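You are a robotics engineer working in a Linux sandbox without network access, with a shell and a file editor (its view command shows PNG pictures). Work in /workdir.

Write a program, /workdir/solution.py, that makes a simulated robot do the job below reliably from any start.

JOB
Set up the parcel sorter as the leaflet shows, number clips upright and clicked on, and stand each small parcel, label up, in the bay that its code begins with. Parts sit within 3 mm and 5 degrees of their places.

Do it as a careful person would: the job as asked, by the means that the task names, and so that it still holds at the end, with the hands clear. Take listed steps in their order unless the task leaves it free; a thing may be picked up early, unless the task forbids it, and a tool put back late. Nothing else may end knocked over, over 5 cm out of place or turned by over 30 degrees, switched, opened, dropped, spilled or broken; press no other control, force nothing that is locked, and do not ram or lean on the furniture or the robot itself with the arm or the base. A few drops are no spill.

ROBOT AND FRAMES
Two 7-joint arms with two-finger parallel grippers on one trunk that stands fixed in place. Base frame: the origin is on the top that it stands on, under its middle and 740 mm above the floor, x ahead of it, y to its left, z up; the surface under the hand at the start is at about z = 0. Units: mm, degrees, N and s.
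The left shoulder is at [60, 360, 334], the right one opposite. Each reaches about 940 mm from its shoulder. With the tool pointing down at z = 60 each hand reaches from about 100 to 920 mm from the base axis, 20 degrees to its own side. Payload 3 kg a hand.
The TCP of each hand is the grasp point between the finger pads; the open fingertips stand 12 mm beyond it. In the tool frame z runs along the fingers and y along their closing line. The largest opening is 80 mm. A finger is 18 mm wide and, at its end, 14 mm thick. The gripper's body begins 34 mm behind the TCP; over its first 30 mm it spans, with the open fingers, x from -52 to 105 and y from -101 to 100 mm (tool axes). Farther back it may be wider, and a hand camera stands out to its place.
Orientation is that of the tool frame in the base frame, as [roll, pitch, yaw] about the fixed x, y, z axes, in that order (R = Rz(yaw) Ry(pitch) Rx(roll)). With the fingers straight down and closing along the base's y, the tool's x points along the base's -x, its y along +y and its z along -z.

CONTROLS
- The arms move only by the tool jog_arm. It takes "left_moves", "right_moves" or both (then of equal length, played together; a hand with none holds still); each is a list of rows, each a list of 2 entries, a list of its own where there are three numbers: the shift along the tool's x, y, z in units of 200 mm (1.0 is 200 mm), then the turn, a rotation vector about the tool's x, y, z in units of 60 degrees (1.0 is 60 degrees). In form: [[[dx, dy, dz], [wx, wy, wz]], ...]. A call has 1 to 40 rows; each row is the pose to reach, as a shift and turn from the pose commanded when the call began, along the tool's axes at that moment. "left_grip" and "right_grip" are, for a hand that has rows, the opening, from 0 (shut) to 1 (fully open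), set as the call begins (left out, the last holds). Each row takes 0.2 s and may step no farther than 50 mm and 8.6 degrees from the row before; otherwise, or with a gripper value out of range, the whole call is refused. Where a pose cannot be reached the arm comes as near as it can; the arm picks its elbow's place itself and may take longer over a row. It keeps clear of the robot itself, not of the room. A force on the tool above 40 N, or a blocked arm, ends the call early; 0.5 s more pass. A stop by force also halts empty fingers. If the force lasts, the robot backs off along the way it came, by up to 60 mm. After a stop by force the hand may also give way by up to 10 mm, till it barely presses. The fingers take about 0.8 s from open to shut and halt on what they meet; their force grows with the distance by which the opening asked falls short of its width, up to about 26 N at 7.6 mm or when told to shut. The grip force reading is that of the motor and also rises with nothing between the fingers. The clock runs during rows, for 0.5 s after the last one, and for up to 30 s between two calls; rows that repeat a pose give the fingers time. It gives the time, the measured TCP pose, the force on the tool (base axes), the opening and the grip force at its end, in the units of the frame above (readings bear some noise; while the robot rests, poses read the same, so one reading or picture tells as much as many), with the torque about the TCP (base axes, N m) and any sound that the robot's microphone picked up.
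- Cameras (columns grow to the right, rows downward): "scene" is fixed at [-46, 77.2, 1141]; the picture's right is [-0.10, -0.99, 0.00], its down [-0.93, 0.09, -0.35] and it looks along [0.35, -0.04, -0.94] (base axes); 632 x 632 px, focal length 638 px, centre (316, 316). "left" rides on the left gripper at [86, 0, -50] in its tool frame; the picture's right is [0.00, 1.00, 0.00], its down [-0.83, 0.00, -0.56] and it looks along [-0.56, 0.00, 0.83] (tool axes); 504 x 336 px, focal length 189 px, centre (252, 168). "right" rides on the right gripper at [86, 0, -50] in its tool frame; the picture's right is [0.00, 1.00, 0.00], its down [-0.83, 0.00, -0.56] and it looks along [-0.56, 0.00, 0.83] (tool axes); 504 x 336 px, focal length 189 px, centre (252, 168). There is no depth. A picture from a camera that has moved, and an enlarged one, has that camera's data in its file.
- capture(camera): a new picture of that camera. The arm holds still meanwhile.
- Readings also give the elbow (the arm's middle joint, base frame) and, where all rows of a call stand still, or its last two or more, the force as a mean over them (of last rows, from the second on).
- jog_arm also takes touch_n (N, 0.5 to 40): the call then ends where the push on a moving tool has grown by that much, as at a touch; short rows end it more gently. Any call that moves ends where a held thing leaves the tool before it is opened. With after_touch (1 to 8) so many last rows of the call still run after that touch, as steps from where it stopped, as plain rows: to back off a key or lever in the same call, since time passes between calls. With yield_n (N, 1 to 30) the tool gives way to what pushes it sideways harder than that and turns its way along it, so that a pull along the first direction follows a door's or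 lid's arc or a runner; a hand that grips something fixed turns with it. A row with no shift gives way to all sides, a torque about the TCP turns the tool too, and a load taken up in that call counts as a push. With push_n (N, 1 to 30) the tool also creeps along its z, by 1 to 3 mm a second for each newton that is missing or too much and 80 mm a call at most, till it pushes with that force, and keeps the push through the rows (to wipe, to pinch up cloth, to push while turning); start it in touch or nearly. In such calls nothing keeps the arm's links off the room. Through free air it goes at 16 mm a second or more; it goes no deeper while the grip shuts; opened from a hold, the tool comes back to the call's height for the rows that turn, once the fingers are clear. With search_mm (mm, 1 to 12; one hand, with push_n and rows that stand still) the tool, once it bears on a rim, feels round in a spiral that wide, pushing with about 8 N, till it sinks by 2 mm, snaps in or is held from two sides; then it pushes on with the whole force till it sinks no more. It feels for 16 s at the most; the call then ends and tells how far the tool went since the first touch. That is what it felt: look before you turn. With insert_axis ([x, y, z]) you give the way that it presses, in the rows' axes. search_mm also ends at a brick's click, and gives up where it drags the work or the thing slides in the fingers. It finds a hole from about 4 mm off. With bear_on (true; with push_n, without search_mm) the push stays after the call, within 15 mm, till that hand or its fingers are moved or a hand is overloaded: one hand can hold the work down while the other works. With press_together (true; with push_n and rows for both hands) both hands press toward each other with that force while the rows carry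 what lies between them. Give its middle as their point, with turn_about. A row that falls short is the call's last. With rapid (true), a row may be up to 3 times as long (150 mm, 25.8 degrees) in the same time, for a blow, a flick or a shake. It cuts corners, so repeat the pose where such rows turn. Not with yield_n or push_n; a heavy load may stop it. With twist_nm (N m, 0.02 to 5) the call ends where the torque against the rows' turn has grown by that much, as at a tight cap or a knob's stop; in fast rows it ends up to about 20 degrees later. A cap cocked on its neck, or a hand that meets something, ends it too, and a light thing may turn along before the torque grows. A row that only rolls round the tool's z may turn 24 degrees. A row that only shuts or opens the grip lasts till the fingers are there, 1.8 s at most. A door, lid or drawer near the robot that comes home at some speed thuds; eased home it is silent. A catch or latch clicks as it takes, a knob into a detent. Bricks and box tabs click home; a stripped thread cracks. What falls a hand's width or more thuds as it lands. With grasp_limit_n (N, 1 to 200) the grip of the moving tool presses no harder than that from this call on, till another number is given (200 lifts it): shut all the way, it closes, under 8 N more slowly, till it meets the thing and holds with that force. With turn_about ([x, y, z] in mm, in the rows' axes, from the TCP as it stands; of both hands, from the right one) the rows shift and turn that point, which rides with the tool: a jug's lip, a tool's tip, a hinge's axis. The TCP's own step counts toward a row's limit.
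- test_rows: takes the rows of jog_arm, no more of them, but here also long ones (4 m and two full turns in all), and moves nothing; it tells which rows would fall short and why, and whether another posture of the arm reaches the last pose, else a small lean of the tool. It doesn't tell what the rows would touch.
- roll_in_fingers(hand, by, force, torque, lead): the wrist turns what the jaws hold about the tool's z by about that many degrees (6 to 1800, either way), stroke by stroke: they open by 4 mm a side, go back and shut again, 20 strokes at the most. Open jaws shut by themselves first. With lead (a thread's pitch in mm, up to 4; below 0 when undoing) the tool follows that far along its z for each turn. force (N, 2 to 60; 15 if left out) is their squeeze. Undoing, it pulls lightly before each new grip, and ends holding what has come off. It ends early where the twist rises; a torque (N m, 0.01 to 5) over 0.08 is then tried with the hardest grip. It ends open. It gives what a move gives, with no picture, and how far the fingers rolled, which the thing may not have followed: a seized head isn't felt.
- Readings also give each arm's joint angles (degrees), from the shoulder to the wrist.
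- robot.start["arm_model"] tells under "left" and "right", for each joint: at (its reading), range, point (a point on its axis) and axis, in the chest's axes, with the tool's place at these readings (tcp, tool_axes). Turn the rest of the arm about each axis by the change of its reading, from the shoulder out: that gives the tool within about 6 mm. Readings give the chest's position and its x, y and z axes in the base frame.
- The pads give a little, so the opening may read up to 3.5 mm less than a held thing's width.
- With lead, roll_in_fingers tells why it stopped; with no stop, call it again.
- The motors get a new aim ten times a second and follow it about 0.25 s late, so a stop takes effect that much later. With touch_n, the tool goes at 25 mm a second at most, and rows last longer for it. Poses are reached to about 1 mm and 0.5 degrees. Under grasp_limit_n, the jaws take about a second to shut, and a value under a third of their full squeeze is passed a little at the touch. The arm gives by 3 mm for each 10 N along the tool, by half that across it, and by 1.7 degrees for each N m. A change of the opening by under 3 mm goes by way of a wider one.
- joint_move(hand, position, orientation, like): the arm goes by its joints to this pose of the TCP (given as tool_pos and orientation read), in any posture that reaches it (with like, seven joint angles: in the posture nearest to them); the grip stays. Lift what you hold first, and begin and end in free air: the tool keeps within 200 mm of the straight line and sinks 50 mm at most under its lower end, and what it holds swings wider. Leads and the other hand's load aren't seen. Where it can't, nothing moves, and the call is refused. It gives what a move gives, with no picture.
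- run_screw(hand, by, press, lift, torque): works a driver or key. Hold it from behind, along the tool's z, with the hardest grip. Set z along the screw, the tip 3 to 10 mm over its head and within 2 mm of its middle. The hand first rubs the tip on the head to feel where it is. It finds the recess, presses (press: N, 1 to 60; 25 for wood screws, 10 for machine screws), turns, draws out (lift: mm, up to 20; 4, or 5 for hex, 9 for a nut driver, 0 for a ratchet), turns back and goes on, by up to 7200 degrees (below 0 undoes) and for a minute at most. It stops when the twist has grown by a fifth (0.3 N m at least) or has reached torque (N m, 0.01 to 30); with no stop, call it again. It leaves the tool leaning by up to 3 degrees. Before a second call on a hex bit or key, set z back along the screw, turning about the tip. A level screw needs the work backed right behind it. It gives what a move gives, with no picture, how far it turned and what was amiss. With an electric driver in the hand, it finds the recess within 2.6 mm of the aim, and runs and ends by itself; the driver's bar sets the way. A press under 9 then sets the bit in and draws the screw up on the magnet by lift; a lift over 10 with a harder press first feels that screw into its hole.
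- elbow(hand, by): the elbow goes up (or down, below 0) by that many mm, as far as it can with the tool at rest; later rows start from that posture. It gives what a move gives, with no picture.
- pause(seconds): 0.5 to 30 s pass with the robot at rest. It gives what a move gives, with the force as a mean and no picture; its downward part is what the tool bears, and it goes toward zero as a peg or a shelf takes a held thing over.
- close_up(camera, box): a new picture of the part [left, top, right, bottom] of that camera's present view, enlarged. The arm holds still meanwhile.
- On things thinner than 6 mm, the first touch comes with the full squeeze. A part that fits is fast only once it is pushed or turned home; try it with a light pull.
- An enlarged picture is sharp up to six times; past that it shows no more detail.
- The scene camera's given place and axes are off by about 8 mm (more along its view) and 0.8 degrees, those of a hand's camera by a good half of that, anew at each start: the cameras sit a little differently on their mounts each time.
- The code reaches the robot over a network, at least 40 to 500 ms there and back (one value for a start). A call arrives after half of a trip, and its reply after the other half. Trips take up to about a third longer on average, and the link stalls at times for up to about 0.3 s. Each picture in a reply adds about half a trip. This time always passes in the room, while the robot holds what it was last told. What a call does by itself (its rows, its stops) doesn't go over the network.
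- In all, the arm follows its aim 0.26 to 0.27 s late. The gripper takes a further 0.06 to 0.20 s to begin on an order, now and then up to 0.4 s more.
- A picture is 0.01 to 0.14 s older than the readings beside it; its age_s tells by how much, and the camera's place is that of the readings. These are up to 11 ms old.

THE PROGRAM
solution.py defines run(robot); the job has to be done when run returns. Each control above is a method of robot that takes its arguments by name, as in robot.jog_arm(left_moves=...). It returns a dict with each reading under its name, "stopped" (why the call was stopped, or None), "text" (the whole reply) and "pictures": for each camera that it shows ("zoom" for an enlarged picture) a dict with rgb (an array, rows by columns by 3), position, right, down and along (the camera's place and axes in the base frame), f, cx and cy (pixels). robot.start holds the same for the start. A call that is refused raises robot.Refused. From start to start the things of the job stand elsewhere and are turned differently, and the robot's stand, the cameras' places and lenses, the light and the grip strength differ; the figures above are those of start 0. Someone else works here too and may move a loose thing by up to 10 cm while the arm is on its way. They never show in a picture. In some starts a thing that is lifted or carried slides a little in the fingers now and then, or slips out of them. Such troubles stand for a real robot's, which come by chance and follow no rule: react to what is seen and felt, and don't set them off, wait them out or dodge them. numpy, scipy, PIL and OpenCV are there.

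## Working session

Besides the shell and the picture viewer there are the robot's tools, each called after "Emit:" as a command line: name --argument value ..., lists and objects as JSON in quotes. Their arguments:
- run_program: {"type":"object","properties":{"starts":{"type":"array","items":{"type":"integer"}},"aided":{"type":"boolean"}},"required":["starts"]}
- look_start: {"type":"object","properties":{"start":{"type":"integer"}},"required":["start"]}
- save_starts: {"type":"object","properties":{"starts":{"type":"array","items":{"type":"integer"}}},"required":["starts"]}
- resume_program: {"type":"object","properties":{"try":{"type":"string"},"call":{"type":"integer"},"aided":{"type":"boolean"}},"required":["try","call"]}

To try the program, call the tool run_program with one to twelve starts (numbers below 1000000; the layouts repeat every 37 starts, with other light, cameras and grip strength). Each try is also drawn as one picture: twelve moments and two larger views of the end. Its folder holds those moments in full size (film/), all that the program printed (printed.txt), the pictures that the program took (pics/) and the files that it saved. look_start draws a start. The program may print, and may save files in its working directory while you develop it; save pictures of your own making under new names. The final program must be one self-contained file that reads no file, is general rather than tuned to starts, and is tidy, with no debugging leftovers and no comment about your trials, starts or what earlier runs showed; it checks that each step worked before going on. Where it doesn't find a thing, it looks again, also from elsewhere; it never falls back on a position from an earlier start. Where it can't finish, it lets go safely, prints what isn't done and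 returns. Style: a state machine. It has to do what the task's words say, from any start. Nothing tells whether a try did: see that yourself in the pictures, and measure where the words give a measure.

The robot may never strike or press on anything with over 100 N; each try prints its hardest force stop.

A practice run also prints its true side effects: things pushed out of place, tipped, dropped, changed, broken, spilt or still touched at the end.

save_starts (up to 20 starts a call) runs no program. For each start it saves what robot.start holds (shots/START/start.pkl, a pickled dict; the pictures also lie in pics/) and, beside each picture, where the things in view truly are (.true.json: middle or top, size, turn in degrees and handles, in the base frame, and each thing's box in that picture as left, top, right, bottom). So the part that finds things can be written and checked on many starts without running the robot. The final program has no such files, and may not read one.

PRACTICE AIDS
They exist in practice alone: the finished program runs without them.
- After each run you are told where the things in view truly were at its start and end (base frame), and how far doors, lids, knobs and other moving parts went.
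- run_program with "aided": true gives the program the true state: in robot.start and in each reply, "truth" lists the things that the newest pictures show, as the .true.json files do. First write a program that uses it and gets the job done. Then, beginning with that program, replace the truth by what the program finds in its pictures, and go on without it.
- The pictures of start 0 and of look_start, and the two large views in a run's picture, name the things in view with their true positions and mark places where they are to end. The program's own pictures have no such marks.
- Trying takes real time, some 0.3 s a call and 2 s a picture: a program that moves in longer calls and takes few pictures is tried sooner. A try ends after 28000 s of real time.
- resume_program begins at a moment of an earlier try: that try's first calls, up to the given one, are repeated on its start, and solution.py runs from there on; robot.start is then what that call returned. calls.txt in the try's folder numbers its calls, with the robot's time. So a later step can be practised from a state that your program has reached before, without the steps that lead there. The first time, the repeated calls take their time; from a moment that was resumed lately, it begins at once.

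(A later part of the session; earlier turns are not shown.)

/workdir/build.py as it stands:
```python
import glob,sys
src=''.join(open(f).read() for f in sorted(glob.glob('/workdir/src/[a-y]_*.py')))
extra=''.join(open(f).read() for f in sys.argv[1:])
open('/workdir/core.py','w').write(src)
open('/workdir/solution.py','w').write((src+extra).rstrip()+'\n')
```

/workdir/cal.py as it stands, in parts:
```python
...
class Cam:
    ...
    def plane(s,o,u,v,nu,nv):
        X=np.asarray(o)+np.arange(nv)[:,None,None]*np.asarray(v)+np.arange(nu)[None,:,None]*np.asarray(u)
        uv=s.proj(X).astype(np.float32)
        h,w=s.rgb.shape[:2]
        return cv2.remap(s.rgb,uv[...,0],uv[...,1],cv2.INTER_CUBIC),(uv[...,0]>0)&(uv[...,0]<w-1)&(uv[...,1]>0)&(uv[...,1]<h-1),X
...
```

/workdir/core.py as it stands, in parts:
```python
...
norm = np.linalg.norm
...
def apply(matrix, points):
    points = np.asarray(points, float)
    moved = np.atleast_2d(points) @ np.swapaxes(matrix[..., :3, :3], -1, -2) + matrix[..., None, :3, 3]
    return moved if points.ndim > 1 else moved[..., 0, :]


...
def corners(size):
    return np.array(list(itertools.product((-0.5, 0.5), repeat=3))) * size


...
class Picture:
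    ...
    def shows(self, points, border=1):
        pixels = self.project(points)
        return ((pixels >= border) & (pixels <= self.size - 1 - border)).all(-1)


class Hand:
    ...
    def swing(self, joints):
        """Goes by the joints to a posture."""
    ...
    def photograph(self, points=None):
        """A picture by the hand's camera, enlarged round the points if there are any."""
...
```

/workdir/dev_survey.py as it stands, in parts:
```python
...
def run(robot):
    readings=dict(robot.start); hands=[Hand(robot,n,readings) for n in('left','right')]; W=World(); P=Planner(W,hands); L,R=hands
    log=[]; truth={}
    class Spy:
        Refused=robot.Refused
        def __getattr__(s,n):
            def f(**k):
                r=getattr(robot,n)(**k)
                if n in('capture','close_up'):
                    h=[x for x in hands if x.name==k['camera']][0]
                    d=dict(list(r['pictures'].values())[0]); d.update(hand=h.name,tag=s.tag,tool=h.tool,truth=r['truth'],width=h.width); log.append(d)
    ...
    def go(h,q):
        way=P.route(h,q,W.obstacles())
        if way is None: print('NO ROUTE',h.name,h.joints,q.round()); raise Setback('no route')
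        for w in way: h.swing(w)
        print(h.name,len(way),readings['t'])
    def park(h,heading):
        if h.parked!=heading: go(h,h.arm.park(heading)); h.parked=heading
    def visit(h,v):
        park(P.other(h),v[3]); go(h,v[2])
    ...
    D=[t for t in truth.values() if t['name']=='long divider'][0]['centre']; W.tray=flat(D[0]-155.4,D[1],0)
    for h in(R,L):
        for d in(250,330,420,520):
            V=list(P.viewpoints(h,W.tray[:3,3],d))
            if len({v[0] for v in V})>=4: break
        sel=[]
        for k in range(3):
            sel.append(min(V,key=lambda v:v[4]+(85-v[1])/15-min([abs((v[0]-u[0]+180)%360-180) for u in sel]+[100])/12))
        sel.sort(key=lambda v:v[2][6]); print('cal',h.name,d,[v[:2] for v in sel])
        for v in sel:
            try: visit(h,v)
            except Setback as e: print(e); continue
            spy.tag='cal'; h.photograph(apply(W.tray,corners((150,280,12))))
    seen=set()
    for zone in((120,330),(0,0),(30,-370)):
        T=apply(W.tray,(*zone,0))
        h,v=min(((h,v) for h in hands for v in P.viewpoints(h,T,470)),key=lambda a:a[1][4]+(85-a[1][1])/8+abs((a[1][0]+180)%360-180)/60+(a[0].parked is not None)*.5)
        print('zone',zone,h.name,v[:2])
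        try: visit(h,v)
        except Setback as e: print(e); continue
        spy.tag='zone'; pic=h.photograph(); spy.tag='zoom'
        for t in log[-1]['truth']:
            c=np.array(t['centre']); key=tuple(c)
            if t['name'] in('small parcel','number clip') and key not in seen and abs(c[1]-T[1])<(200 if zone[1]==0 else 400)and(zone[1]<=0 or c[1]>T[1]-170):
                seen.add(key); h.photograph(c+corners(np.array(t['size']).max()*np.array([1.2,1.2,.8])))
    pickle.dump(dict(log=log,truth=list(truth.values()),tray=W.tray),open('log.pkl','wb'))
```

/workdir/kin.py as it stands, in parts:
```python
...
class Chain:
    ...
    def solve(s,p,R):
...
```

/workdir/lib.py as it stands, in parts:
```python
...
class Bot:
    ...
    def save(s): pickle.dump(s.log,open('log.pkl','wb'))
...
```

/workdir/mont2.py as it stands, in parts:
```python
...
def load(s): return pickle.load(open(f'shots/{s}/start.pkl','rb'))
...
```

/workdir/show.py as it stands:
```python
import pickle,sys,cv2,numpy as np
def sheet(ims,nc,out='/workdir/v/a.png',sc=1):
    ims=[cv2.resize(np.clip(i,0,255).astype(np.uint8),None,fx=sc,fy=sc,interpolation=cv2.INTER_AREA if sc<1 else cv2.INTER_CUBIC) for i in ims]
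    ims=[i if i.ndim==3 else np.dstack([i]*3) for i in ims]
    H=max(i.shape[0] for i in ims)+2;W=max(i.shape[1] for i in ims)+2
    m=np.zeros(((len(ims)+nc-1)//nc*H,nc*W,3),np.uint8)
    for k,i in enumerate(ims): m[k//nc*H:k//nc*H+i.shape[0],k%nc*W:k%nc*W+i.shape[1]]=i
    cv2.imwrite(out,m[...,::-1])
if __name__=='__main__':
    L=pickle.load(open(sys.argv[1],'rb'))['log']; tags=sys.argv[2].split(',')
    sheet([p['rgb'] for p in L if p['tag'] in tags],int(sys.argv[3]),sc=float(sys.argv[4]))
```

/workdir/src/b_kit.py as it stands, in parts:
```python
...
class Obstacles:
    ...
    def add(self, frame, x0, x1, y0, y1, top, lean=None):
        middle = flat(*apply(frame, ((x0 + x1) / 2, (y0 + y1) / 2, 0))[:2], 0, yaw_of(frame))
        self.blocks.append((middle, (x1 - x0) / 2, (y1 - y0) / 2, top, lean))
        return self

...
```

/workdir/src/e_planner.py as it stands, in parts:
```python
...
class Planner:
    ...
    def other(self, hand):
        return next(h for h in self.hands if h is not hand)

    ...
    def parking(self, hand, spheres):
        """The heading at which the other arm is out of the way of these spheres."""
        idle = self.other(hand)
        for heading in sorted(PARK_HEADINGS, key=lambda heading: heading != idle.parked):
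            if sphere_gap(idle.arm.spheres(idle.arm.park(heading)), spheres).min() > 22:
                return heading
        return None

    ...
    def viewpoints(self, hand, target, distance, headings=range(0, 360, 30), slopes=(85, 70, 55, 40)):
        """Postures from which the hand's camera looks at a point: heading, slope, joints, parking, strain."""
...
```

View /workdir/v/a.png

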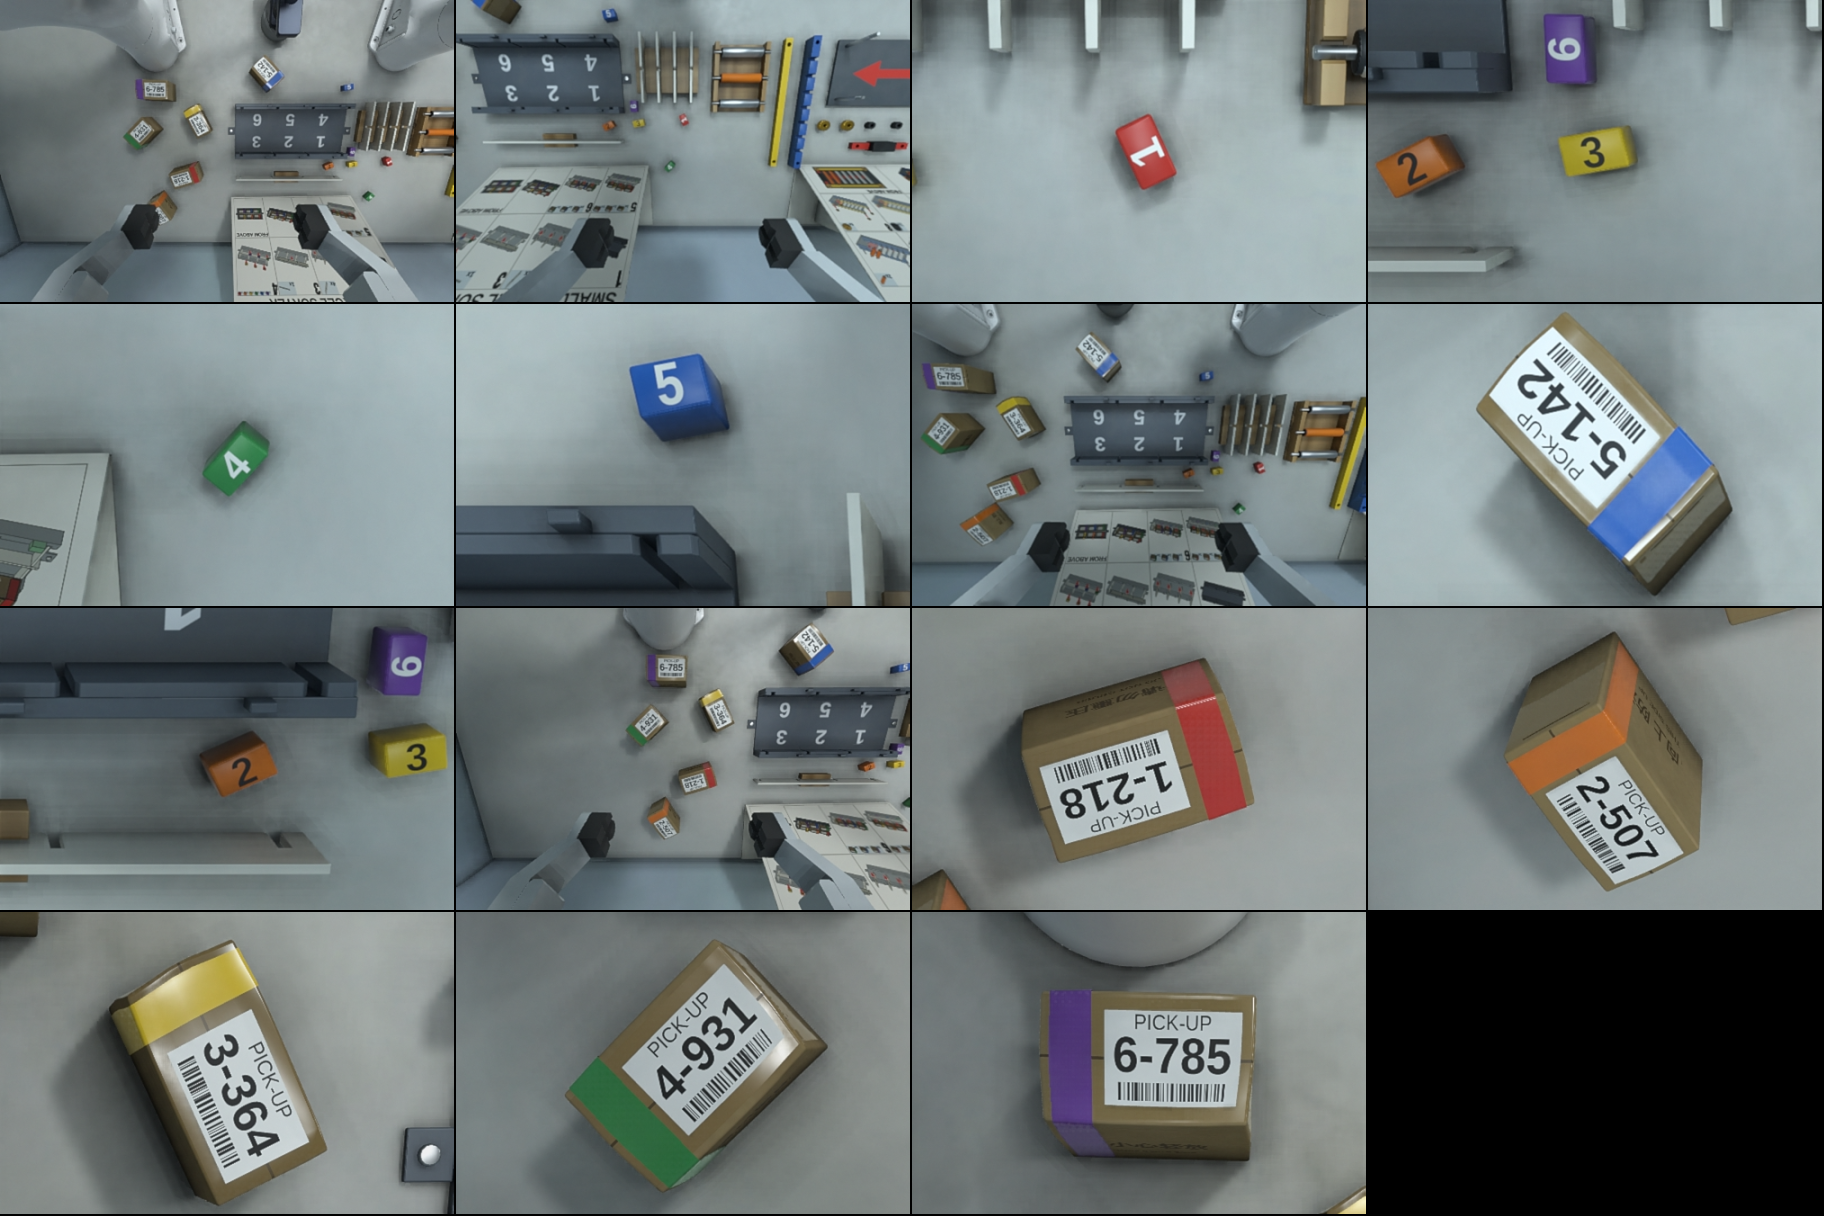

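```bash
cd /workdir; find / \( -iname "*.ttf" -o -iname "*.otf" \) 2>/dev/null | head; cat > t.py <<'E'
from cal import *
from show import sheet
L=pickle.load(open('runs/005_start4/log.pkl','rb')); mount=np.load('mount4.npy')
T=np.array([310.85,56,5.74]); acc={k:[] for k in range(6)}
for p in L:
    if p['tag']=='grip': continue
    c=Cam(p,mount)
    for k in range(6):
        o=T+[35*(1 if k<3 else -1),104*(1-k%3),0]
        res=np.linalg.norm(c.p-o)/c.f
        im,ok,X=c.plane(o+[25,20,0],[0,-.125,0],[-.125,0,0],320,400)
        if ok.all() and res<0.9:
            g=im.astype(float).mean(2); lo,hi=np.percentile(g,[30,92]); acc[k].append((res,(g-lo)/(hi-lo)))
out=[]
for k in range(6):
    a=sorted(acc[k],key=lambda x:x[0])[:7]; print([round(x[0],2) for x in a]); out.append(np.median([x[1] for x in a],0))
np.save('digits.npy',out); sheet([o*255 for o in out],6,sc=.8)
E
python3 t.py
```

```text
[np.float64(0.72), np.float64(0.75), np.float64(0.77), np.float64(0.79)]
[np.float64(0.67), np.float64(0.68), np.float64(0.69), np.float64(0.7), np.float64(0.73), np.float64(0.73)]
[np.float64(0.7), np.float64(0.76), np.float64(0.76)]
[np.float64(0.71), np.float64(0.76), np.float64(0.83), np.float64(0.88)]
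[np.float64(0.66), np.float64(0.66), np.float64(0.66), np.float64(0.68), np.float64(0.7), np.float64(0.77), np.float64(0.88)]
[np.float64(0.72), np.float64(0.73), np.float64(0.8)]
```

View /workdir/v/a.png

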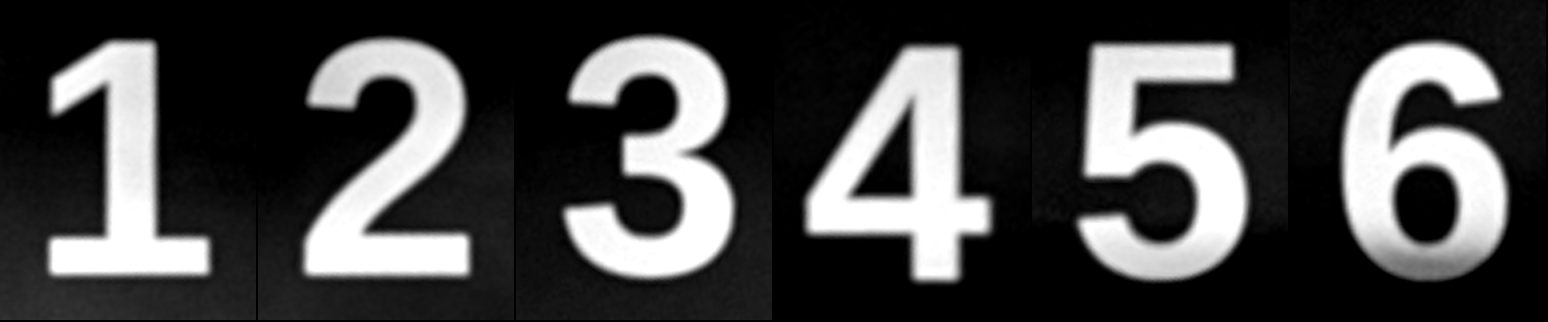

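```bash
cd /workdir; cat > t.py <<'E'
import numpy as np,cv2
D=np.load('digits.npy')
cx=np.array([123.2,130.45,135.3]*2)*1.25
for k,g in enumerate(D):
    g=g.astype(np.float32); hi=cv2.GaussianBlur(cv2.dilate(cv2.GaussianBlur(g,(0,0),2),np.ones((27,27))),(0,0),5); lo=cv2.GaussianBlur(cv2.erode(cv2.GaussianBlur(g,(0,0),2),np.ones((27,27))),(0,0),5)
    m=((g>(hi+lo)/2)&(hi-lo>.3))|(lo>.45)
    cs,_=cv2.findContours(cv2.resize(m.astype(np.uint8),None,fx=4,fy=4,interpolation=cv2.INTER_NEAREST),cv2.RETR_CCOMP,cv2.CHAIN_APPROX_NONE)
    ys=np.nonzero(m.any(1))[0]; cy=197.6 if k<3 else 204
    out=[]
    for c in cs:
        if cv2.contourArea(c)<3000: continue
        from scipy.ndimage import gaussian_filter1d
        p=cv2.approxPolyDP(c,8.5,True)[:,0]/4+.125
        # refit each side to the contour and intersect
        C=c[:,0]/4+.125; idx=[np.argmin(np.linalg.norm(C-q,axis=1)) for q in p]; lines=[]
        for a,b in zip(idx,idx[1:]+idx[:1]):
            n=(b-a)%len(C); seg=C[(a+np.arange(n//8,n-n//8+1))%len(C)]; mu=seg.mean(0); v=np.linalg.svd(seg-mu)[2][1]; lines.append((v,v@mu))
        q=[]
        for i in range(len(p)):
            A=np.array([lines[i-1][0],lines[i][0]]); b=np.array([lines[i-1][1],lines[i][1]]); lam=.02
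            q.append(np.linalg.solve(A.T@A+lam*np.eye(2),A.T@b+lam*p[i]))
        q=np.array(q); u=np.c_[q[:,0]-cx[k],cy-q[:,1]]/293*200
        # merge corner doubles
        keep=[]; 
        for v in u:
            if keep and np.linalg.norm(v-keep[-1])<7: keep[-1]=(keep[-1]+v)/2
            else: keep.append(v)
        if np.linalg.norm(keep[0]-keep[-1])<7: keep[0]=(keep[0]+keep.pop())/2
        out.append(' '.join('%d,%d'%tuple(np.round(v)) for v in keep))
    print(k+1,ys[[0,-1]],out)
E
python3 t.py
python3 - <<'E'
p='/workdir/dev_survey.py'; s=open(p).read()
a=s.index("    seen=set()"); b=s.index("    pickle.dump")
s=s[:a]+'''    seen=set()
    for zone in((20,370),(-30,100),(-30,-170),(0,-430)):
        T=apply(W.tray,(*zone,0))
        h,v=min(((h,v) for h in hands for v in P.viewpoints(h,T,520,headings=(0,30,330,60,300))),key=lambda a:a[1][4]+(85-a[1][1])/8+abs((a[1][0]+180)%360-180)/60+(a[0].parked is not None)*.5)
        try: visit(h,v)
        except Setback as e: print(e); continue
        spy.tag='zone'; pic=h.photograph(); spy.tag='zoom'
        for t in log[-1]['truth']:
            c=np.array(t['centre']); key=tuple(c)
            if t['name'] in('small parcel','number clip') and key not in seen and (abs(c[1]-T[1])<200 or zone[1]<-400) and pic.shows(c,25):
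                seen.add(key); h.photograph(c+corners(np.array(t['size']).max()*np.array([1.2,1.2,.8])))
        if zone[1]==370: spy.tag='rack'; h.photograph(apply(W.tray,corners((200,200,60))+(-15,290,20)))
        if zone[1]==100: spy.tag='long'; h.photograph(apply(W.tray,corners((60,400,60))+(155,0,20)))
'''+s[b:]
s=s.replace("        print(h.name,len(way),readings['t'])\n","").replace("; print('cal',h.name,d,[v[:2] for v in sel])","")
s=s.replace("        for w in way: h.swing(w)\n","""        for w in way:
            moves.append([h.name,h.joints,w,P.other(h).joints,False]); h.swing(w); moves[-1][-1]=True
""").replace("log=[]; truth={}","log=[]; truth={}; moves=[]").replace("dict(log=log,","dict(log=log,moves=moves,")
open(p,'w').write(s)
E
sed -i 's/spheres).min() > 22:/spheres).min() > 35:/' src/e_planner.py; python3 build.py dev_survey.py
```

```text
1 [ 51 342] ['-11,100 -60,67 -61,51 -59,39 -15,62 -17,-67 -61,-71 -61,-97 72,-97 71,-70 29,-67 25,98']
2 [ 48 344] ['-37,95 -52,84 -64,69 -68,47 -30,44 -25,57 -18,65 -10,69 4,70 16,65 22,57 24,39 17,25 9,16 -35,-23 -62,-53 -71,-70 -69,-98 68,-98 67,-68 -19,-61 -4,-42 32,-14 54,10 63,27 66,42 64,60 58,76 44,91 21,101 -14,102']
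3 [ 46 346] ['-9,104 -31,99 -50,89 -63,75 -69,59 -69,49 -32,45 -23,66 -5,72 10,70 19,62 23,50 23,41 20,31 7,21 -24,19 -22,-13 1,-14 18,-20 25,-28 27,-35 27,-47 24,-57 13,-66 -1,-68 -18,-65 -28,-55 -34,-41 -72,-44 -74,-52 -66,-73 -50,-90 -26,-99 -9,-102 14,-101 33,-97 48,-89 60,-77 68,-60 71,-37 62,-15 47,-3 29,4 45,11 57,22 64,39 64,58 59,76 44,92 21,102']
4 [ 58 350] ['50,98 7,97 -77,-30 -75,-58 13,-60 16,-98 51,-98 52,-60 77,-57 79,-32 72,-29 55,-28 53,85', '13,54 13,29 11,-28 -39,-27']
5 [ 55 350] ['-58,101 -61,93 -65,-10 -29,-12 -13,0 5,1 16,-3 23,-10 30,-23 29,-43 25,-55 17,-63 8,-68 -7,-68 -18,-65 -26,-58 -33,-46 -71,-50 -63,-72 -53,-84 -42,-91 -28,-97 -12,-100 9,-100 32,-95 49,-85 60,-73 67,-61 72,-42 72,-22 67,-3 59,12 48,23 35,30 21,34 5,35 -9,32 -24,27 -22,68 59,73 57,100']
6 [ 54 352] ['-12,102 -29,95 -40,88 -51,76 -60,61 -65,46 -70,13 -70,-25 -63,-59 -47,-82 -35,-92 -22,-98 -7,-101 12,-102 36,-95 57,-78 64,-67 69,-50 70,-23 66,-8 58,9 45,21 29,28 14,31 -2,29 -18,23 -29,11 -30,18 -26,43 -19,59 -12,65 -3,70 8,70 18,65 27,50 63,59 53,83 38,96 16,103', '-28,-76 -15,-80 18,-85 3,-89 -14,-85', '-8,-2 5,-1 16,-4 23,-11 28,-22 29,-41 27,-50 22,-61 11,-68 -6,-69 -14,-64 -21,-57 -25,-47 -28,-34 -26,-18 -18,-6']
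```

Emit:
run_program --starts '[111,112,113,114,115,116,117,118,119,120,121,122]' --aided true

```text
start 111: the program ran to its end; ended at 52 s after 40 calls; force stops 0; side effects: none; picture: runs/012_start111/film.png
truly, at the start (base frame, mm): short divider middle [296.0, 402.0, 22.0], turned 0.0 degrees; short divider middle [296.0, 364.0, 22.0], turned 0.0 degrees; short divider middle [296.0, 326.0, 22.0], turned 0.0 degrees; short divider middle [296.0, 288.0, 22.0], turned 0.0 degrees; long divider middle [466.0, 55.0, 22.0], turned -90.0 degrees; small parcel middle [451.0, -278.0, 31.0], turned -73.0 degrees; small parcel middle [568.0, -368.0, 36.0], turned 31.0 degrees; small parcel middle [278.0, -234.0, 28.0], turned 27.0 degrees; small parcel middle [314.0, -402.0, 34.0], turned 133.0 degrees; small parcel middle [145.0, -34.0, 29.0], turned -136.0 degrees; small parcel middle [192.0, -350.0, 38.0], turned 88.0 degrees; number clip middle [411.0, 386.0, 10.0], turned -155.0 degrees; number clip middle [427.0, 192.0, 10.0], turned 115.0 degrees; number clip middle [420.0, 270.0, 10.0], turned 99.0 degrees; number clip middle [538.0, 347.0, 10.0], turned 138.0 degrees; number clip middle [179.0, 218.0, 10.0], turned 99.0 degrees
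truly, at the end (base frame, mm): short divider middle [296.0, 402.0, 22.0], turned 0.0 degrees; short divider middle [296.0, 364.0, 22.0], turned 0.0 degrees; short divider middle [296.0, 326.0, 22.0], turned 0.0 degrees; short divider middle [296.0, 288.0, 22.0], turned 0.0 degrees; long divider middle [466.0, 55.0, 22.0], turned -90.0 degrees; small parcel middle [451.0, -278.0, 31.0], turned -73.0 degrees; small parcel middle [568.0, -368.0, 36.0], turned 31.0 degrees; small parcel middle [278.0, -234.0, 28.0], turned 27.0 degrees; small parcel middle [314.0, -402.0, 34.0], turned 133.0 degrees; small parcel middle [145.0, -34.0, 29.0], turned -136.0 degrees; small parcel middle [192.0, -350.0, 38.0], turned 88.0 degrees; number clip middle [411.0, 386.0, 10.0], turned -155.0 degrees; number clip middle [427.0, 192.0, 10.0], turned 115.0 degrees; number clip middle [420.0, 270.0, 10.0], turned 99.0 degrees; number clip middle [538.0, 347.0, 10.0], turned 138.0 degrees; number clip middle [179.0, 218.0, 10.0], turned 99.0 degrees

start 112: the program ran to its end; ended at 53 s after 40 calls; force stops 0; side effects: none; picture: runs/012_start112/film.png
truly, at the start (base frame, mm): short divider middle [296.0, 452.0, 22.0], turned 0.0 degrees; short divider middle [296.0, 414.0, 22.0], turned 0.0 degrees; short divider middle [296.0, 376.0, 22.0], turned 0.0 degrees; short divider middle [296.0, 338.0, 22.0], turned 0.0 degrees; long divider middle [466.0, 105.0, 22.0], turned -90.0 degrees; small parcel middle [315.0, -340.0, 31.0], turned 101.0 degrees; small parcel middle [457.0, -316.0, 36.0], turned 5.0 degrees; small parcel middle [350.0, -194.0, 28.0], turned 42.0 degrees; small parcel middle [523.0, -223.0, 34.0], turned 105.0 degrees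; small parcel middle [127.0, 39.0, 29.0], turned -167.0 degrees; small parcel middle [246.0, -187.0, 38.0], turned 70.0 degrees; number clip middle [468.0, 551.0, 10.0], turned -64.0 degrees; number clip middle [403.0, 341.0, 10.0], turned -17.0 degrees; number clip middle [523.0, 391.0, 10.0], turned 175.0 degrees; number clip middle [463.0, 330.0, 10.0], turned -153.0 degrees; number clip middle [425.0, 196.0, 10.0], turned 107.0 degrees
truly, at the end (base frame, mm): short divider middle [296.0, 452.0, 22.0], turned 0.0 degrees; short divider middle [296.0, 414.0, 22.0], turned 0.0 degrees; short divider middle [296.0, 376.0, 22.0], turned 0.0 degrees; short divider middle [296.0, 338.0, 22.0], turned 0.0 degrees; long divider middle [466.0, 105.0, 22.0], turned -90.0 degrees; small parcel middle [315.0, -340.0, 31.0], turned 101.0 degrees; small parcel middle [457.0, -316.0, 36.0], turned 5.0 degrees; small parcel middle [350.0, -194.0, 28.0], turned 42.0 degrees; small parcel middle [523.0, -223.0, 34.0], turned 105.0 degrees; small parcel middle [127.0, 39.0, 29.0], turned -167.0 degrees; small parcel middle [246.0, -187.0, 38.0], turned 70.0 degrees; number clip middle [468.0, 551.0, 10.0], turned -64.0 degrees; number clip middle [403.0, 341.0, 10.0], turned -17.0 degrees; number clip middle [523.0, 391.0, 10.0], turned 175.0 degrees; number clip middle [463.0, 330.0, 10.0], turned -153.0 degrees; number clip middle [425.0, 196.0, 10.0], turned 107.0 degrees

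start 113: the program ran to its end; ended at 56 s after 40 calls; force stops 0; side effects: none; picture: runs/012_start113/film.png
truly, at the start (base frame, mm): short divider middle [296.0, 302.0, 22.0], turned 0.0 degrees; short divider middle [296.0, 264.0, 22.0], turned 0.0 degrees; short divider middle [296.0, 226.0, 22.0], turned 0.0 degrees; short divider middle [296.0, 188.0, 22.0], turned 0.0 degrees; long divider middle [466.0, -45.0, 22.0], turned -90.0 degrees; small parcel middle [576.0, -391.0, 31.0], turned -53.0 degrees; small parcel middle [426.0, -420.0, 36.0], turned -24.0 degrees; small parcel middle [73.0, -157.0, 28.0], turned 6.0 degrees; small parcel middle [115.0, -50.0, 34.0], turned 131.0 degrees; small parcel middle [395.0, -263.0, 29.0], turned -92.0 degrees; small parcel middle [275.0, -346.0, 38.0], turned -121.0 degrees; number clip middle [446.0, 431.0, 10.0], turned -4.0 degrees; number clip middle [499.0, 17.0, 10.0], turned 170.0 degrees; number clip middle [142.0, 95.0, 10.0], turned 27.0 degrees; number clip middle [538.0, 207.0, 10.0], turned -17.0 degrees; number clip middle [455.0, 179.0, 10.0], turned 103.0 degrees
truly, at the end (base frame, mm): short divider middle [296.0, 302.0, 22.0], turned 0.0 degrees; short divider middle [296.0, 264.0, 22.0], turned 0.0 degrees; short divider middle [296.0, 226.0, 22.0], turned 0.0 degrees; short divider middle [296.0, 188.0, 22.0], turned 0.0 degrees; long divider middle [466.0, -45.0, 22.0], turned -90.0 degrees; small parcel middle [576.0, -391.0, 31.0], turned -53.0 degrees; small parcel middle [426.0, -420.0, 36.0], turned -24.0 degrees; small parcel middle [73.0, -157.0, 28.0], turned 6.0 degrees; small parcel middle [115.0, -50.0, 34.0], turned 131.0 degrees; small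 parcel middle [395.0, -263.0, 29.0], turned -92.0 degrees; small parcel middle [275.0, -346.0, 38.0], turned -121.0 degrees; number clip middle [446.0, 431.0, 10.0], turned -4.0 degrees; number clip middle [499.0, 17.0, 10.0], turned 170.0 degrees; number clip middle [142.0, 95.0, 10.0], turned 27.0 degrees; number clip middle [538.0, 207.0, 10.0], turned -17.0 degrees; number clip middle [455.0, 179.0, 10.0], turned 103.0 degrees

start 114: the program ran to its end; ended at 49 s after 39 calls; force stops 0; side effects: none; picture: runs/012_start114/film.png
truly, at the start (base frame, mm): short divider middle [296.0, 502.0, 22.0], turned 0.0 degrees; short divider middle [296.0, 464.0, 22.0], turned 0.0 degrees; short divider middle [296.0, 426.0, 22.0], turned 0.0 degrees; short divider middle [296.0, 388.0, 22.0], turned 0.0 degrees; long divider middle [466.0, 155.0, 22.0], turned -90.0 degrees; small parcel middle [352.0, -227.0, 31.0], turned 132.0 degrees; small parcel middle [174.0, -220.0, 36.0], turned 38.0 degrees; small parcel middle [175.0, 107.0, 28.0], turned -162.0 degrees; small parcel middle [349.0, -84.0, 34.0], turned -167.0 degrees; small parcel middle [548.0, -275.0, 29.0], turned 123.0 degrees; number clip middle [402.0, 363.0, 10.0], turned -65.0 degrees; number clip middle [664.0, 396.0, 10.0], turned -145.0 degrees; number clip middle [560.0, 481.0, 10.0], turned -60.0 degrees; number clip middle [163.0, 200.0, 10.0], turned -104.0 degrees; number clip middle [435.0, 434.0, 10.0], turned 154.0 degrees; number clip middle [422.0, 275.0, 10.0], turned 13.0 degrees
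truly, at the end (base frame, mm): short divider middle [296.0, 502.0, 22.0], turned 0.0 degrees; short divider middle [296.0, 464.0, 22.0], turned 0.0 degrees; short divider middle [296.0, 426.0, 22.0], turned 0.0 degrees; short divider middle [296.0, 388.0, 22.0], turned 0.0 degrees; long divider middle [466.0, 155.0, 22.0], turned -90.0 degrees; small parcel middle [352.0, -227.0, 31.0], turned 132.0 degrees; small parcel middle [174.0, -220.0, 36.0], turned 38.0 degrees; small parcel middle [175.0, 107.0, 28.0], turned -162.0 degrees; small parcel middle [349.0, -84.0, 34.0], turned -167.0 degrees; small parcel middle [548.0, -275.0, 29.0], turned 123.0 degrees; small parcel middle [122.0, -26.0, 38.0], turned 139.0 degrees; number clip middle [402.0, 363.0, 10.0], turned -65.0 degrees; number clip middle [664.0, 396.0, 10.0], turned -145.0 degrees; number clip middle [560.0, 481.0, 10.0], turned -60.0 degrees; number clip middle [163.0, 200.0, 10.0], turned -104.0 degrees; number clip middle [435.0, 434.0, 10.0], turned 154.0 degrees

start 115: the program ran to its end; ended at 65 s after 40 calls; force stops 0; side effects: none; picture: runs/012_start115/film.png
truly, at the start (base frame, mm): short divider middle [296.0, 402.0, 22.0], turned 0.0 degrees; short divider middle [296.0, 364.0, 22.0], turned 0.0 degrees; short divider middle [296.0, 326.0, 22.0], turned 0.0 degrees; short divider middle [296.0, 288.0, 22.0], turned 0.0 degrees; long divider middle [466.0, 55.0, 22.0], turned -90.0 degrees; small parcel middle [526.0, -384.0, 31.0], turned 25.0 degrees; small parcel middle [311.0, -320.0, 36.0], turned -8.0 degrees; small parcel middle [175.0, -206.0, 28.0], turned 89.0 degrees; small parcel middle [521.0, -223.0, 34.0], turned 106.0 degrees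; small parcel middle [423.0, -179.0, 29.0], turned 96.0 degrees; small parcel middle [370.0, -432.0, 38.0], turned 112.0 degrees; number clip middle [434.0, 157.0, 10.0], turned 57.0 degrees; number clip middle [453.0, 353.0, 10.0], turned -153.0 degrees; number clip middle [465.0, 422.0, 10.0], turned 64.0 degrees; number clip middle [562.0, 335.0, 10.0], turned 158.0 degrees; number clip middle [128.0, 64.0, 10.0], turned -61.0 degrees
truly, at the end (base frame, mm): short divider middle [296.0, 402.0, 22.0], turned 0.0 degrees; short divider middle [296.0, 364.0, 22.0], turned 0.0 degrees; short divider middle [296.0, 326.0, 22.0], turned 0.0 degrees; short divider middle [296.0, 288.0, 22.0], turned 0.0 degrees; long divider middle [466.0, 55.0, 22.0], turned -90.0 degrees; small parcel middle [526.0, -384.0, 31.0], turned 25.0 degrees; small parcel middle [311.0, -320.0, 36.0], turned -8.0 degrees; small parcel middle [175.0, -206.0, 28.0], turned 89.0 degrees; small parcel middle [521.0, -223.0, 34.0], turned 106.0 degrees; small parcel middle [423.0, -179.0, 29.0], turned 96.0 degrees; small parcel middle [370.0, -432.0, 38.0], turned 112.0 degrees; number clip middle [434.0, 157.0, 10.0], turned 57.0 degrees; number clip middle [453.0, 353.0, 10.0], turned -153.0 degrees; number clip middle [465.0, 422.0, 10.0], turned 64.0 degrees; number clip middle [562.0, 335.0, 10.0], turned 158.0 degrees; number clip middle [128.0, 64.0, 10.0], turned -61.0 degrees

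start 116: the program ran to its end; ended at 65 s after 43 calls; force stops 0; side effects: none; picture: runs/012_start116/film.png
truly, at the start (base frame, mm): short divider middle [296.0, 2.0, 22.0], turned 0.0 degrees; short divider middle [296.0, -36.0, 22.0], turned 0.0 degrees; short divider middle [296.0, -74.0, 22.0], turned 0.0 degrees; short divider middle [296.0, -112.0, 22.0], turned 0.0 degrees; long divider middle [466.0, -345.0, 22.0], turned -90.0 degrees; small parcel middle [269.0, -853.0, 31.0], turned 87.0 degrees; small parcel middle [530.0, -702.0, 36.0], turned -16.0 degrees; small parcel middle [86.0, -563.0, 28.0], turned -141.0 degrees; small parcel middle [397.0, -683.0, 34.0], turned 18.0 degrees; small parcel middle [326.0, -575.0, 29.0], turned 41.0 degrees; small parcel middle [30.0, -705.0, 38.0], turned 145.0 degrees; number clip middle [584.0, -86.0, 10.0], turned -124.0 degrees; number clip middle [437.0, 152.0, 10.0], turned -10.0 degrees; number clip middle [421.0, -124.0, 10.0], turned -31.0 degrees; number clip middle [526.0, -103.0, 10.0], turned 70.0 degrees; number clip middle [427.0, -366.0, 10.0], turned 111.0 degrees
truly, at the end (base frame, mm): short divider middle [296.0, 2.0, 22.0], turned 0.0 degrees; short divider middle [296.0, -36.0, 22.0], turned 0.0 degrees; short divider middle [296.0, -74.0, 22.0], turned 0.0 degrees; short divider middle [296.0, -112.0, 22.0], turned 0.0 degrees; long divider middle [466.0, -345.0, 22.0], turned -90.0 degrees; small parcel middle [269.0, -853.0, 31.0], turned 87.0 degrees; small parcel middle [530.0, -702.0, 36.0], turned -16.0 degrees; small parcel middle [86.0, -563.0, 28.0], turned -141.0 degrees; small parcel middle [397.0, -683.0, 34.0], turned 18.0 degrees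; small parcel middle [326.0, -575.0, 29.0], turned 41.0 degrees; small parcel middle [30.0, -705.0, 38.0], turned 145.0 degrees; number clip middle [584.0, -86.0, 10.0], turned -124.0 degrees; number clip middle [437.0, 152.0, 10.0], turned -10.0 degrees; number clip middle [421.0, -124.0, 10.0], turned -31.0 degrees; number clip middle [526.0, -103.0, 10.0], turned 70.0 degrees; number clip middle [427.0, -366.0, 10.0], turned 111.0 degrees
NO ROUTE right [-14.4 -45.   -0.4 135.   -0.2  90.1   0.4] [-60. -45.   0. 135.   0.  90.   0.]
no route

start 117: the program ran to its end; ended at 66 s after 40 calls; force stops 0; side effects: none; picture: runs/012_start117/film.png
truly, at the start (base frame, mm): short divider middle [296.0, 402.0, 22.0], turned 0.0 degrees; short divider middle [296.0, 364.0, 22.0], turned 0.0 degrees; short divider middle [296.0, 326.0, 22.0], turned 0.0 degrees; short divider middle [296.0, 288.0, 22.0], turned 0.0 degrees; long divider middle [466.0, 55.0, 22.0], turned -90.0 degrees; small parcel middle [221.0, -458.0, 31.0], turned -137.0 degrees; small parcel middle [526.0, -373.0, 36.0], turned -19.0 degrees; small parcel middle [212.0, -238.0, 28.0], turned -51.0 degrees; small parcel middle [496.0, -235.0, 34.0], turned -40.0 degrees; small parcel middle [144.0, 23.0, 29.0], turned 169.0 degrees; small parcel middle [56.0, -172.0, 38.0], turned 121.0 degrees; number clip middle [100.0, 166.0, 10.0], turned -102.0 degrees; number clip middle [162.0, 116.0, 10.0], turned 51.0 degrees; number clip middle [414.0, 112.0, 10.0], turned 108.0 degrees; number clip middle [457.0, 269.0, 10.0], turned 176.0 degrees; number clip middle [490.0, 387.0, 10.0], turned -119.0 degrees
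truly, at the end (base frame, mm): short divider middle [296.0, 402.0, 22.0], turned 0.0 degrees; short divider middle [296.0, 364.0, 22.0], turned 0.0 degrees; short divider middle [296.0, 326.0, 22.0], turned 0.0 degrees; short divider middle [296.0, 288.0, 22.0], turned 0.0 degrees; long divider middle [466.0, 55.0, 22.0], turned -90.0 degrees; small parcel middle [221.0, -458.0, 31.0], turned -137.0 degrees; small parcel middle [526.0, -373.0, 36.0], turned -19.0 degrees; small parcel middle [212.0, -238.0, 28.0], turned -51.0 degrees; small parcel middle [496.0, -235.0, 34.0], turned -40.0 degrees; small parcel middle [144.0, 23.0, 29.0], turned 169.0 degrees; small parcel middle [56.0, -172.0, 38.0], turned 121.0 degrees; number clip middle [100.0, 166.0, 10.0], turned -102.0 degrees; number clip middle [162.0, 116.0, 10.0], turned 51.0 degrees; number clip middle [414.0, 112.0, 10.0], turned 108.0 degrees; number clip middle [457.0, 269.0, 10.0], turned 176.0 degrees; number clip middle [490.0, 387.0, 10.0], turned -119.0 degrees

start 118: the program ran to its end; ended at 59 s after 40 calls; force stops 0; side effects: none; picture: runs/012_start118/film.png
truly, at the start (base frame, mm): short divider middle [296.0, 402.0, 22.0], turned 0.0 degrees; short divider middle [296.0, 364.0, 22.0], turned 0.0 degrees; short divider middle [296.0, 326.0, 22.0], turned 0.0 degrees; short divider middle [296.0, 288.0, 22.0], turned 0.0 degrees; long divider middle [466.0, 55.0, 22.0], turned -90.0 degrees; small parcel middle [559.0, -236.0, 31.0], turned -70.0 degrees; small parcel middle [420.0, -283.0, 36.0], turned -35.0 degrees; small parcel middle [190.0, -271.0, 28.0], turned 120.0 degrees; small parcel middle [500.0, -411.0, 34.0], turned -35.0 degrees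; small parcel middle [449.0, -180.0, 29.0], turned 158.0 degrees; small parcel middle [303.0, -346.0, 38.0], turned -140.0 degrees; number clip middle [427.0, 263.0, 10.0], turned -35.0 degrees; number clip middle [187.0, 264.0, 10.0], turned 92.0 degrees; number clip middle [584.0, 366.0, 10.0], turned -25.0 degrees; number clip middle [422.0, 81.0, 10.0], turned 130.0 degrees; number clip middle [477.0, 338.0, 10.0], turned 56.0 degrees
truly, at the end (base frame, mm): short divider middle [296.0, 402.0, 22.0], turned 0.0 degrees; short divider middle [296.0, 364.0, 22.0], turned 0.0 degrees; short divider middle [296.0, 326.0, 22.0], turned 0.0 degrees; short divider middle [296.0, 288.0, 22.0], turned 0.0 degrees; long divider middle [466.0, 55.0, 22.0], turned -90.0 degrees; small parcel middle [559.0, -236.0, 31.0], turned -70.0 degrees; small parcel middle [420.0, -283.0, 36.0], turned -35.0 degrees; small parcel middle [190.0, -271.0, 28.0], turned 120.0 degrees; small parcel middle [500.0, -411.0, 34.0], turned -35.0 degrees; small parcel middle [449.0, -180.0, 29.0], turned 158.0 degrees; small parcel middle [303.0, -346.0, 38.0], turned -140.0 degrees; number clip middle [427.0, 263.0, 10.0], turned -35.0 degrees; number clip middle [187.0, 264.0, 10.0], turned 92.0 degrees; number clip middle [584.0, 366.0, 10.0], turned -25.0 degrees; number clip middle [422.0, 81.0, 10.0], turned 130.0 degrees; number clip middle [477.0, 338.0, 10.0], turned 56.0 degrees

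start 119: the program ran to its end; ended at 52 s after 40 calls; force stops 0; side effects: none; picture: runs/012_start119/film.png
truly, at the start (base frame, mm): short divider middle [296.0, 452.0, 22.0], turned 0.0 degrees; short divider middle [296.0, 414.0, 22.0], turned 0.0 degrees; short divider middle [296.0, 376.0, 22.0], turned 0.0 degrees; short divider middle [296.0, 338.0, 22.0], turned 0.0 degrees; long divider middle [466.0, 105.0, 22.0], turned -90.0 degrees; small parcel middle [484.0, -216.0, 36.0], turned 16.0 degrees; small parcel middle [151.0, -146.0, 28.0], turned 10.0 degrees; small parcel middle [266.0, -239.0, 34.0], turned 101.0 degrees; small parcel middle [203.0, -338.0, 38.0], turned 118.0 degrees; number clip middle [579.0, 414.0, 10.0], turned -62.0 degrees; number clip middle [437.0, 316.0, 10.0], turned -85.0 degrees; number clip middle [449.0, 372.0, 10.0], turned 112.0 degrees; number clip middle [486.0, 444.0, 10.0], turned 50.0 degrees; number clip middle [556.0, 318.0, 10.0], turned 56.0 degrees; sorter leaflet middle [607.0, 57.0, 133.0], turned -86.0 degrees; steel roller middle [371.0, 570.0, 24.0], turned 0.0 degrees
truly, at the end (base frame, mm): short divider middle [296.0, 452.0, 22.0], turned 0.0 degrees; short divider middle [296.0, 414.0, 22.0], turned 0.0 degrees; short divider middle [296.0, 376.0, 22.0], turned 0.0 degrees; short divider middle [296.0, 338.0, 22.0], turned 0.0 degrees; long divider middle [466.0, 105.0, 22.0], turned -90.0 degrees; small parcel middle [386.0, -330.0, 31.0], turned 173.0 degrees; small parcel middle [484.0, -216.0, 36.0], turned 16.0 degrees; small parcel middle [151.0, -146.0, 28.0], turned 10.0 degrees; small parcel middle [266.0, -239.0, 34.0], turned 101.0 degrees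; small parcel middle [378.0, -187.0, 29.0], turned -64.0 degrees; small parcel middle [203.0, -338.0, 38.0], turned 118.0 degrees; number clip middle [579.0, 414.0, 10.0], turned -62.0 degrees; number clip middle [437.0, 316.0, 10.0], turned -85.0 degrees; number clip middle [449.0, 372.0, 10.0], turned 112.0 degrees; number clip middle [99.0, 197.0, 10.0], turned -119.0 degrees; number clip middle [486.0, 444.0, 10.0], turned 50.0 degrees

start 120: the program ran to its end; ended at 47 s after 39 calls; force stops 0; side effects: none; picture: runs/012_start120/film.png
truly, at the start (base frame, mm): short divider middle [296.0, 502.0, 22.0], turned 0.0 degrees; short divider middle [296.0, 464.0, 22.0], turned 0.0 degrees; short divider middle [296.0, 426.0, 22.0], turned 0.0 degrees; short divider middle [296.0, 388.0, 22.0], turned 0.0 degrees; long divider middle [466.0, 155.0, 22.0], turned -90.0 degrees; small parcel middle [128.0, 76.0, 31.0], turned -104.0 degrees; small parcel middle [509.0, -140.0, 36.0], turned 82.0 degrees; small parcel middle [184.0, -57.0, 28.0], turned -48.0 degrees; small parcel middle [390.0, -96.0, 34.0], turned 152.0 degrees; small parcel middle [314.0, -237.0, 29.0], turned -141.0 degrees; small parcel middle [181.0, -264.0, 38.0], turned 114.0 degrees; number clip middle [428.0, 220.0, 10.0], turned 178.0 degrees; number clip middle [470.0, 597.0, 10.0], turned 110.0 degrees; number clip middle [141.0, 245.0, 10.0], turned -143.0 degrees; number clip middle [413.0, 436.0, 10.0], turned -161.0 degrees; number clip middle [535.0, 540.0, 10.0], turned -172.0 degrees
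truly, at the end (base frame, mm): short divider middle [296.0, 502.0, 22.0], turned 0.0 degrees; short divider middle [296.0, 464.0, 22.0], turned 0.0 degrees; short divider middle [296.0, 426.0, 22.0], turned 0.0 degrees; short divider middle [296.0, 388.0, 22.0], turned 0.0 degrees; long divider middle [466.0, 155.0, 22.0], turned -90.0 degrees; small parcel middle [128.0, 76.0, 31.0], turned -104.0 degrees; small parcel middle [509.0, -140.0, 36.0], turned 82.0 degrees; small parcel middle [184.0, -57.0, 28.0], turned -48.0 degrees; small parcel middle [390.0, -96.0, 34.0], turned 152.0 degrees; small parcel middle [314.0, -237.0, 29.0], turned -141.0 degrees; small parcel middle [181.0, -264.0, 38.0], turned 114.0 degrees; number clip middle [428.0, 220.0, 10.0], turned 178.0 degrees; number clip middle [470.0, 597.0, 10.0], turned 110.0 degrees; number clip middle [141.0, 245.0, 10.0], turned -143.0 degrees; number clip middle [413.0, 436.0, 10.0], turned -161.0 degrees; number clip middle [535.0, 540.0, 10.0], turned -172.0 degrees

start 121: the program ran to its end; ended at 59 s after 40 calls; force stops 0; side effects: none; picture: runs/012_start121/film.png
truly, at the start (base frame, mm): short divider middle [296.0, 402.0, 22.0], turned 0.0 degrees; short divider middle [296.0, 364.0, 22.0], turned 0.0 degrees; short divider middle [296.0, 326.0, 22.0], turned 0.0 degrees; short divider middle [296.0, 288.0, 22.0], turned 0.0 degrees; long divider middle [466.0, 55.0, 22.0], turned -90.0 degrees; small parcel middle [610.0, -262.0, 31.0], turned -78.0 degrees; small parcel middle [521.0, -392.0, 36.0], turned 87.0 degrees; small parcel middle [279.0, -205.0, 28.0], turned -131.0 degrees; small parcel middle [421.0, -221.0, 34.0], turned 5.0 degrees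; small parcel middle [148.0, -183.0, 29.0], turned -34.0 degrees; small parcel middle [305.0, -328.0, 38.0], turned 136.0 degrees; number clip middle [447.0, 321.0, 10.0], turned 140.0 degrees; number clip middle [413.0, 263.0, 10.0], turned -174.0 degrees; number clip middle [483.0, 452.0, 10.0], turned 36.0 degrees; number clip middle [99.0, 192.0, 10.0], turned 113.0 degrees; number clip middle [430.0, 153.0, 10.0], turned -44.0 degrees
truly, at the end (base frame, mm): short divider middle [296.0, 402.0, 22.0], turned 0.0 degrees; short divider middle [296.0, 364.0, 22.0], turned 0.0 degrees; short divider middle [296.0, 326.0, 22.0], turned 0.0 degrees; short divider middle [296.0, 288.0, 22.0], turned 0.0 degrees; long divider middle [466.0, 55.0, 22.0], turned -90.0 degrees; small parcel middle [610.0, -262.0, 31.0], turned -78.0 degrees; small parcel middle [521.0, -392.0, 36.0], turned 87.0 degrees; small parcel middle [279.0, -205.0, 28.0], turned -131.0 degrees; small parcel middle [421.0, -221.0, 34.0], turned 5.0 degrees; small parcel middle [148.0, -183.0, 29.0], turned -34.0 degrees; small parcel middle [305.0, -328.0, 38.0], turned 136.0 degrees; number clip middle [447.0, 321.0, 10.0], turned 140.0 degrees; number clip middle [413.0, 263.0, 10.0], turned -174.0 degrees; number clip middle [483.0, 452.0, 10.0], turned 36.0 degrees; number clip middle [99.0, 192.0, 10.0], turned 113.0 degrees; number clip middle [430.0, 153.0, 10.0], turned -44.0 degrees

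start 122: the program ran to its end; ended at 55 s after 40 calls; force stops 0; side effects: none; picture: runs/012_start122/film.png
truly, at the start (base frame, mm): short divider middle [296.0, 402.0, 22.0], turned 0.0 degrees; short divider middle [296.0, 364.0, 22.0], turned 0.0 degrees; short divider middle [296.0, 326.0, 22.0], turned 0.0 degrees; short divider middle [296.0, 288.0, 22.0], turned 0.0 degrees; long divider middle [466.0, 55.0, 22.0], turned -90.0 degrees; small parcel middle [254.0, -286.0, 31.0], turned 70.0 degrees; small parcel middle [349.0, -441.0, 36.0], turned 10.0 degrees; small parcel middle [286.0, -172.0, 28.0], turned 138.0 degrees; small parcel middle [451.0, -194.0, 34.0], turned -85.0 degrees; small parcel middle [415.0, -315.0, 29.0], turned 96.0 degrees; small parcel middle [215.0, -432.0, 38.0], turned -104.0 degrees; number clip middle [457.0, 394.0, 10.0], turned 104.0 degrees; number clip middle [429.0, 271.0, 10.0], turned -110.0 degrees; number clip middle [112.0, 106.0, 10.0], turned 148.0 degrees; number clip middle [534.0, 446.0, 10.0], turned -120.0 degrees; number clip middle [563.0, 295.0, 10.0], turned 119.0 degrees
truly, at the end (base frame, mm): short divider middle [296.0, 402.0, 22.0], turned 0.0 degrees; short divider middle [296.0, 364.0, 22.0], turned 0.0 degrees; short divider middle [296.0, 326.0, 22.0], turned 0.0 degrees; short divider middle [296.0, 288.0, 22.0], turned 0.0 degrees; long divider middle [466.0, 55.0, 22.0], turned -90.0 degrees; small parcel middle [254.0, -286.0, 31.0], turned 70.0 degrees; small parcel middle [349.0, -441.0, 36.0], turned 10.0 degrees; small parcel middle [286.0, -172.0, 28.0], turned 138.0 degrees; small parcel middle [451.0, -194.0, 34.0], turned -85.0 degrees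; small parcel middle [415.0, -315.0, 29.0], turned 96.0 degrees; small parcel middle [215.0, -432.0, 38.0], turned -104.0 degrees; number clip middle [457.0, 394.0, 10.0], turned 104.0 degrees; number clip middle [429.0, 271.0, 10.0], turned -110.0 degrees; number clip middle [112.0, 106.0, 10.0], turned 148.0 degrees; number clip middle [534.0, 446.0, 10.0], turned -120.0 degrees; number clip middle [563.0, 295.0, 10.0], turned 119.0 degrees
```

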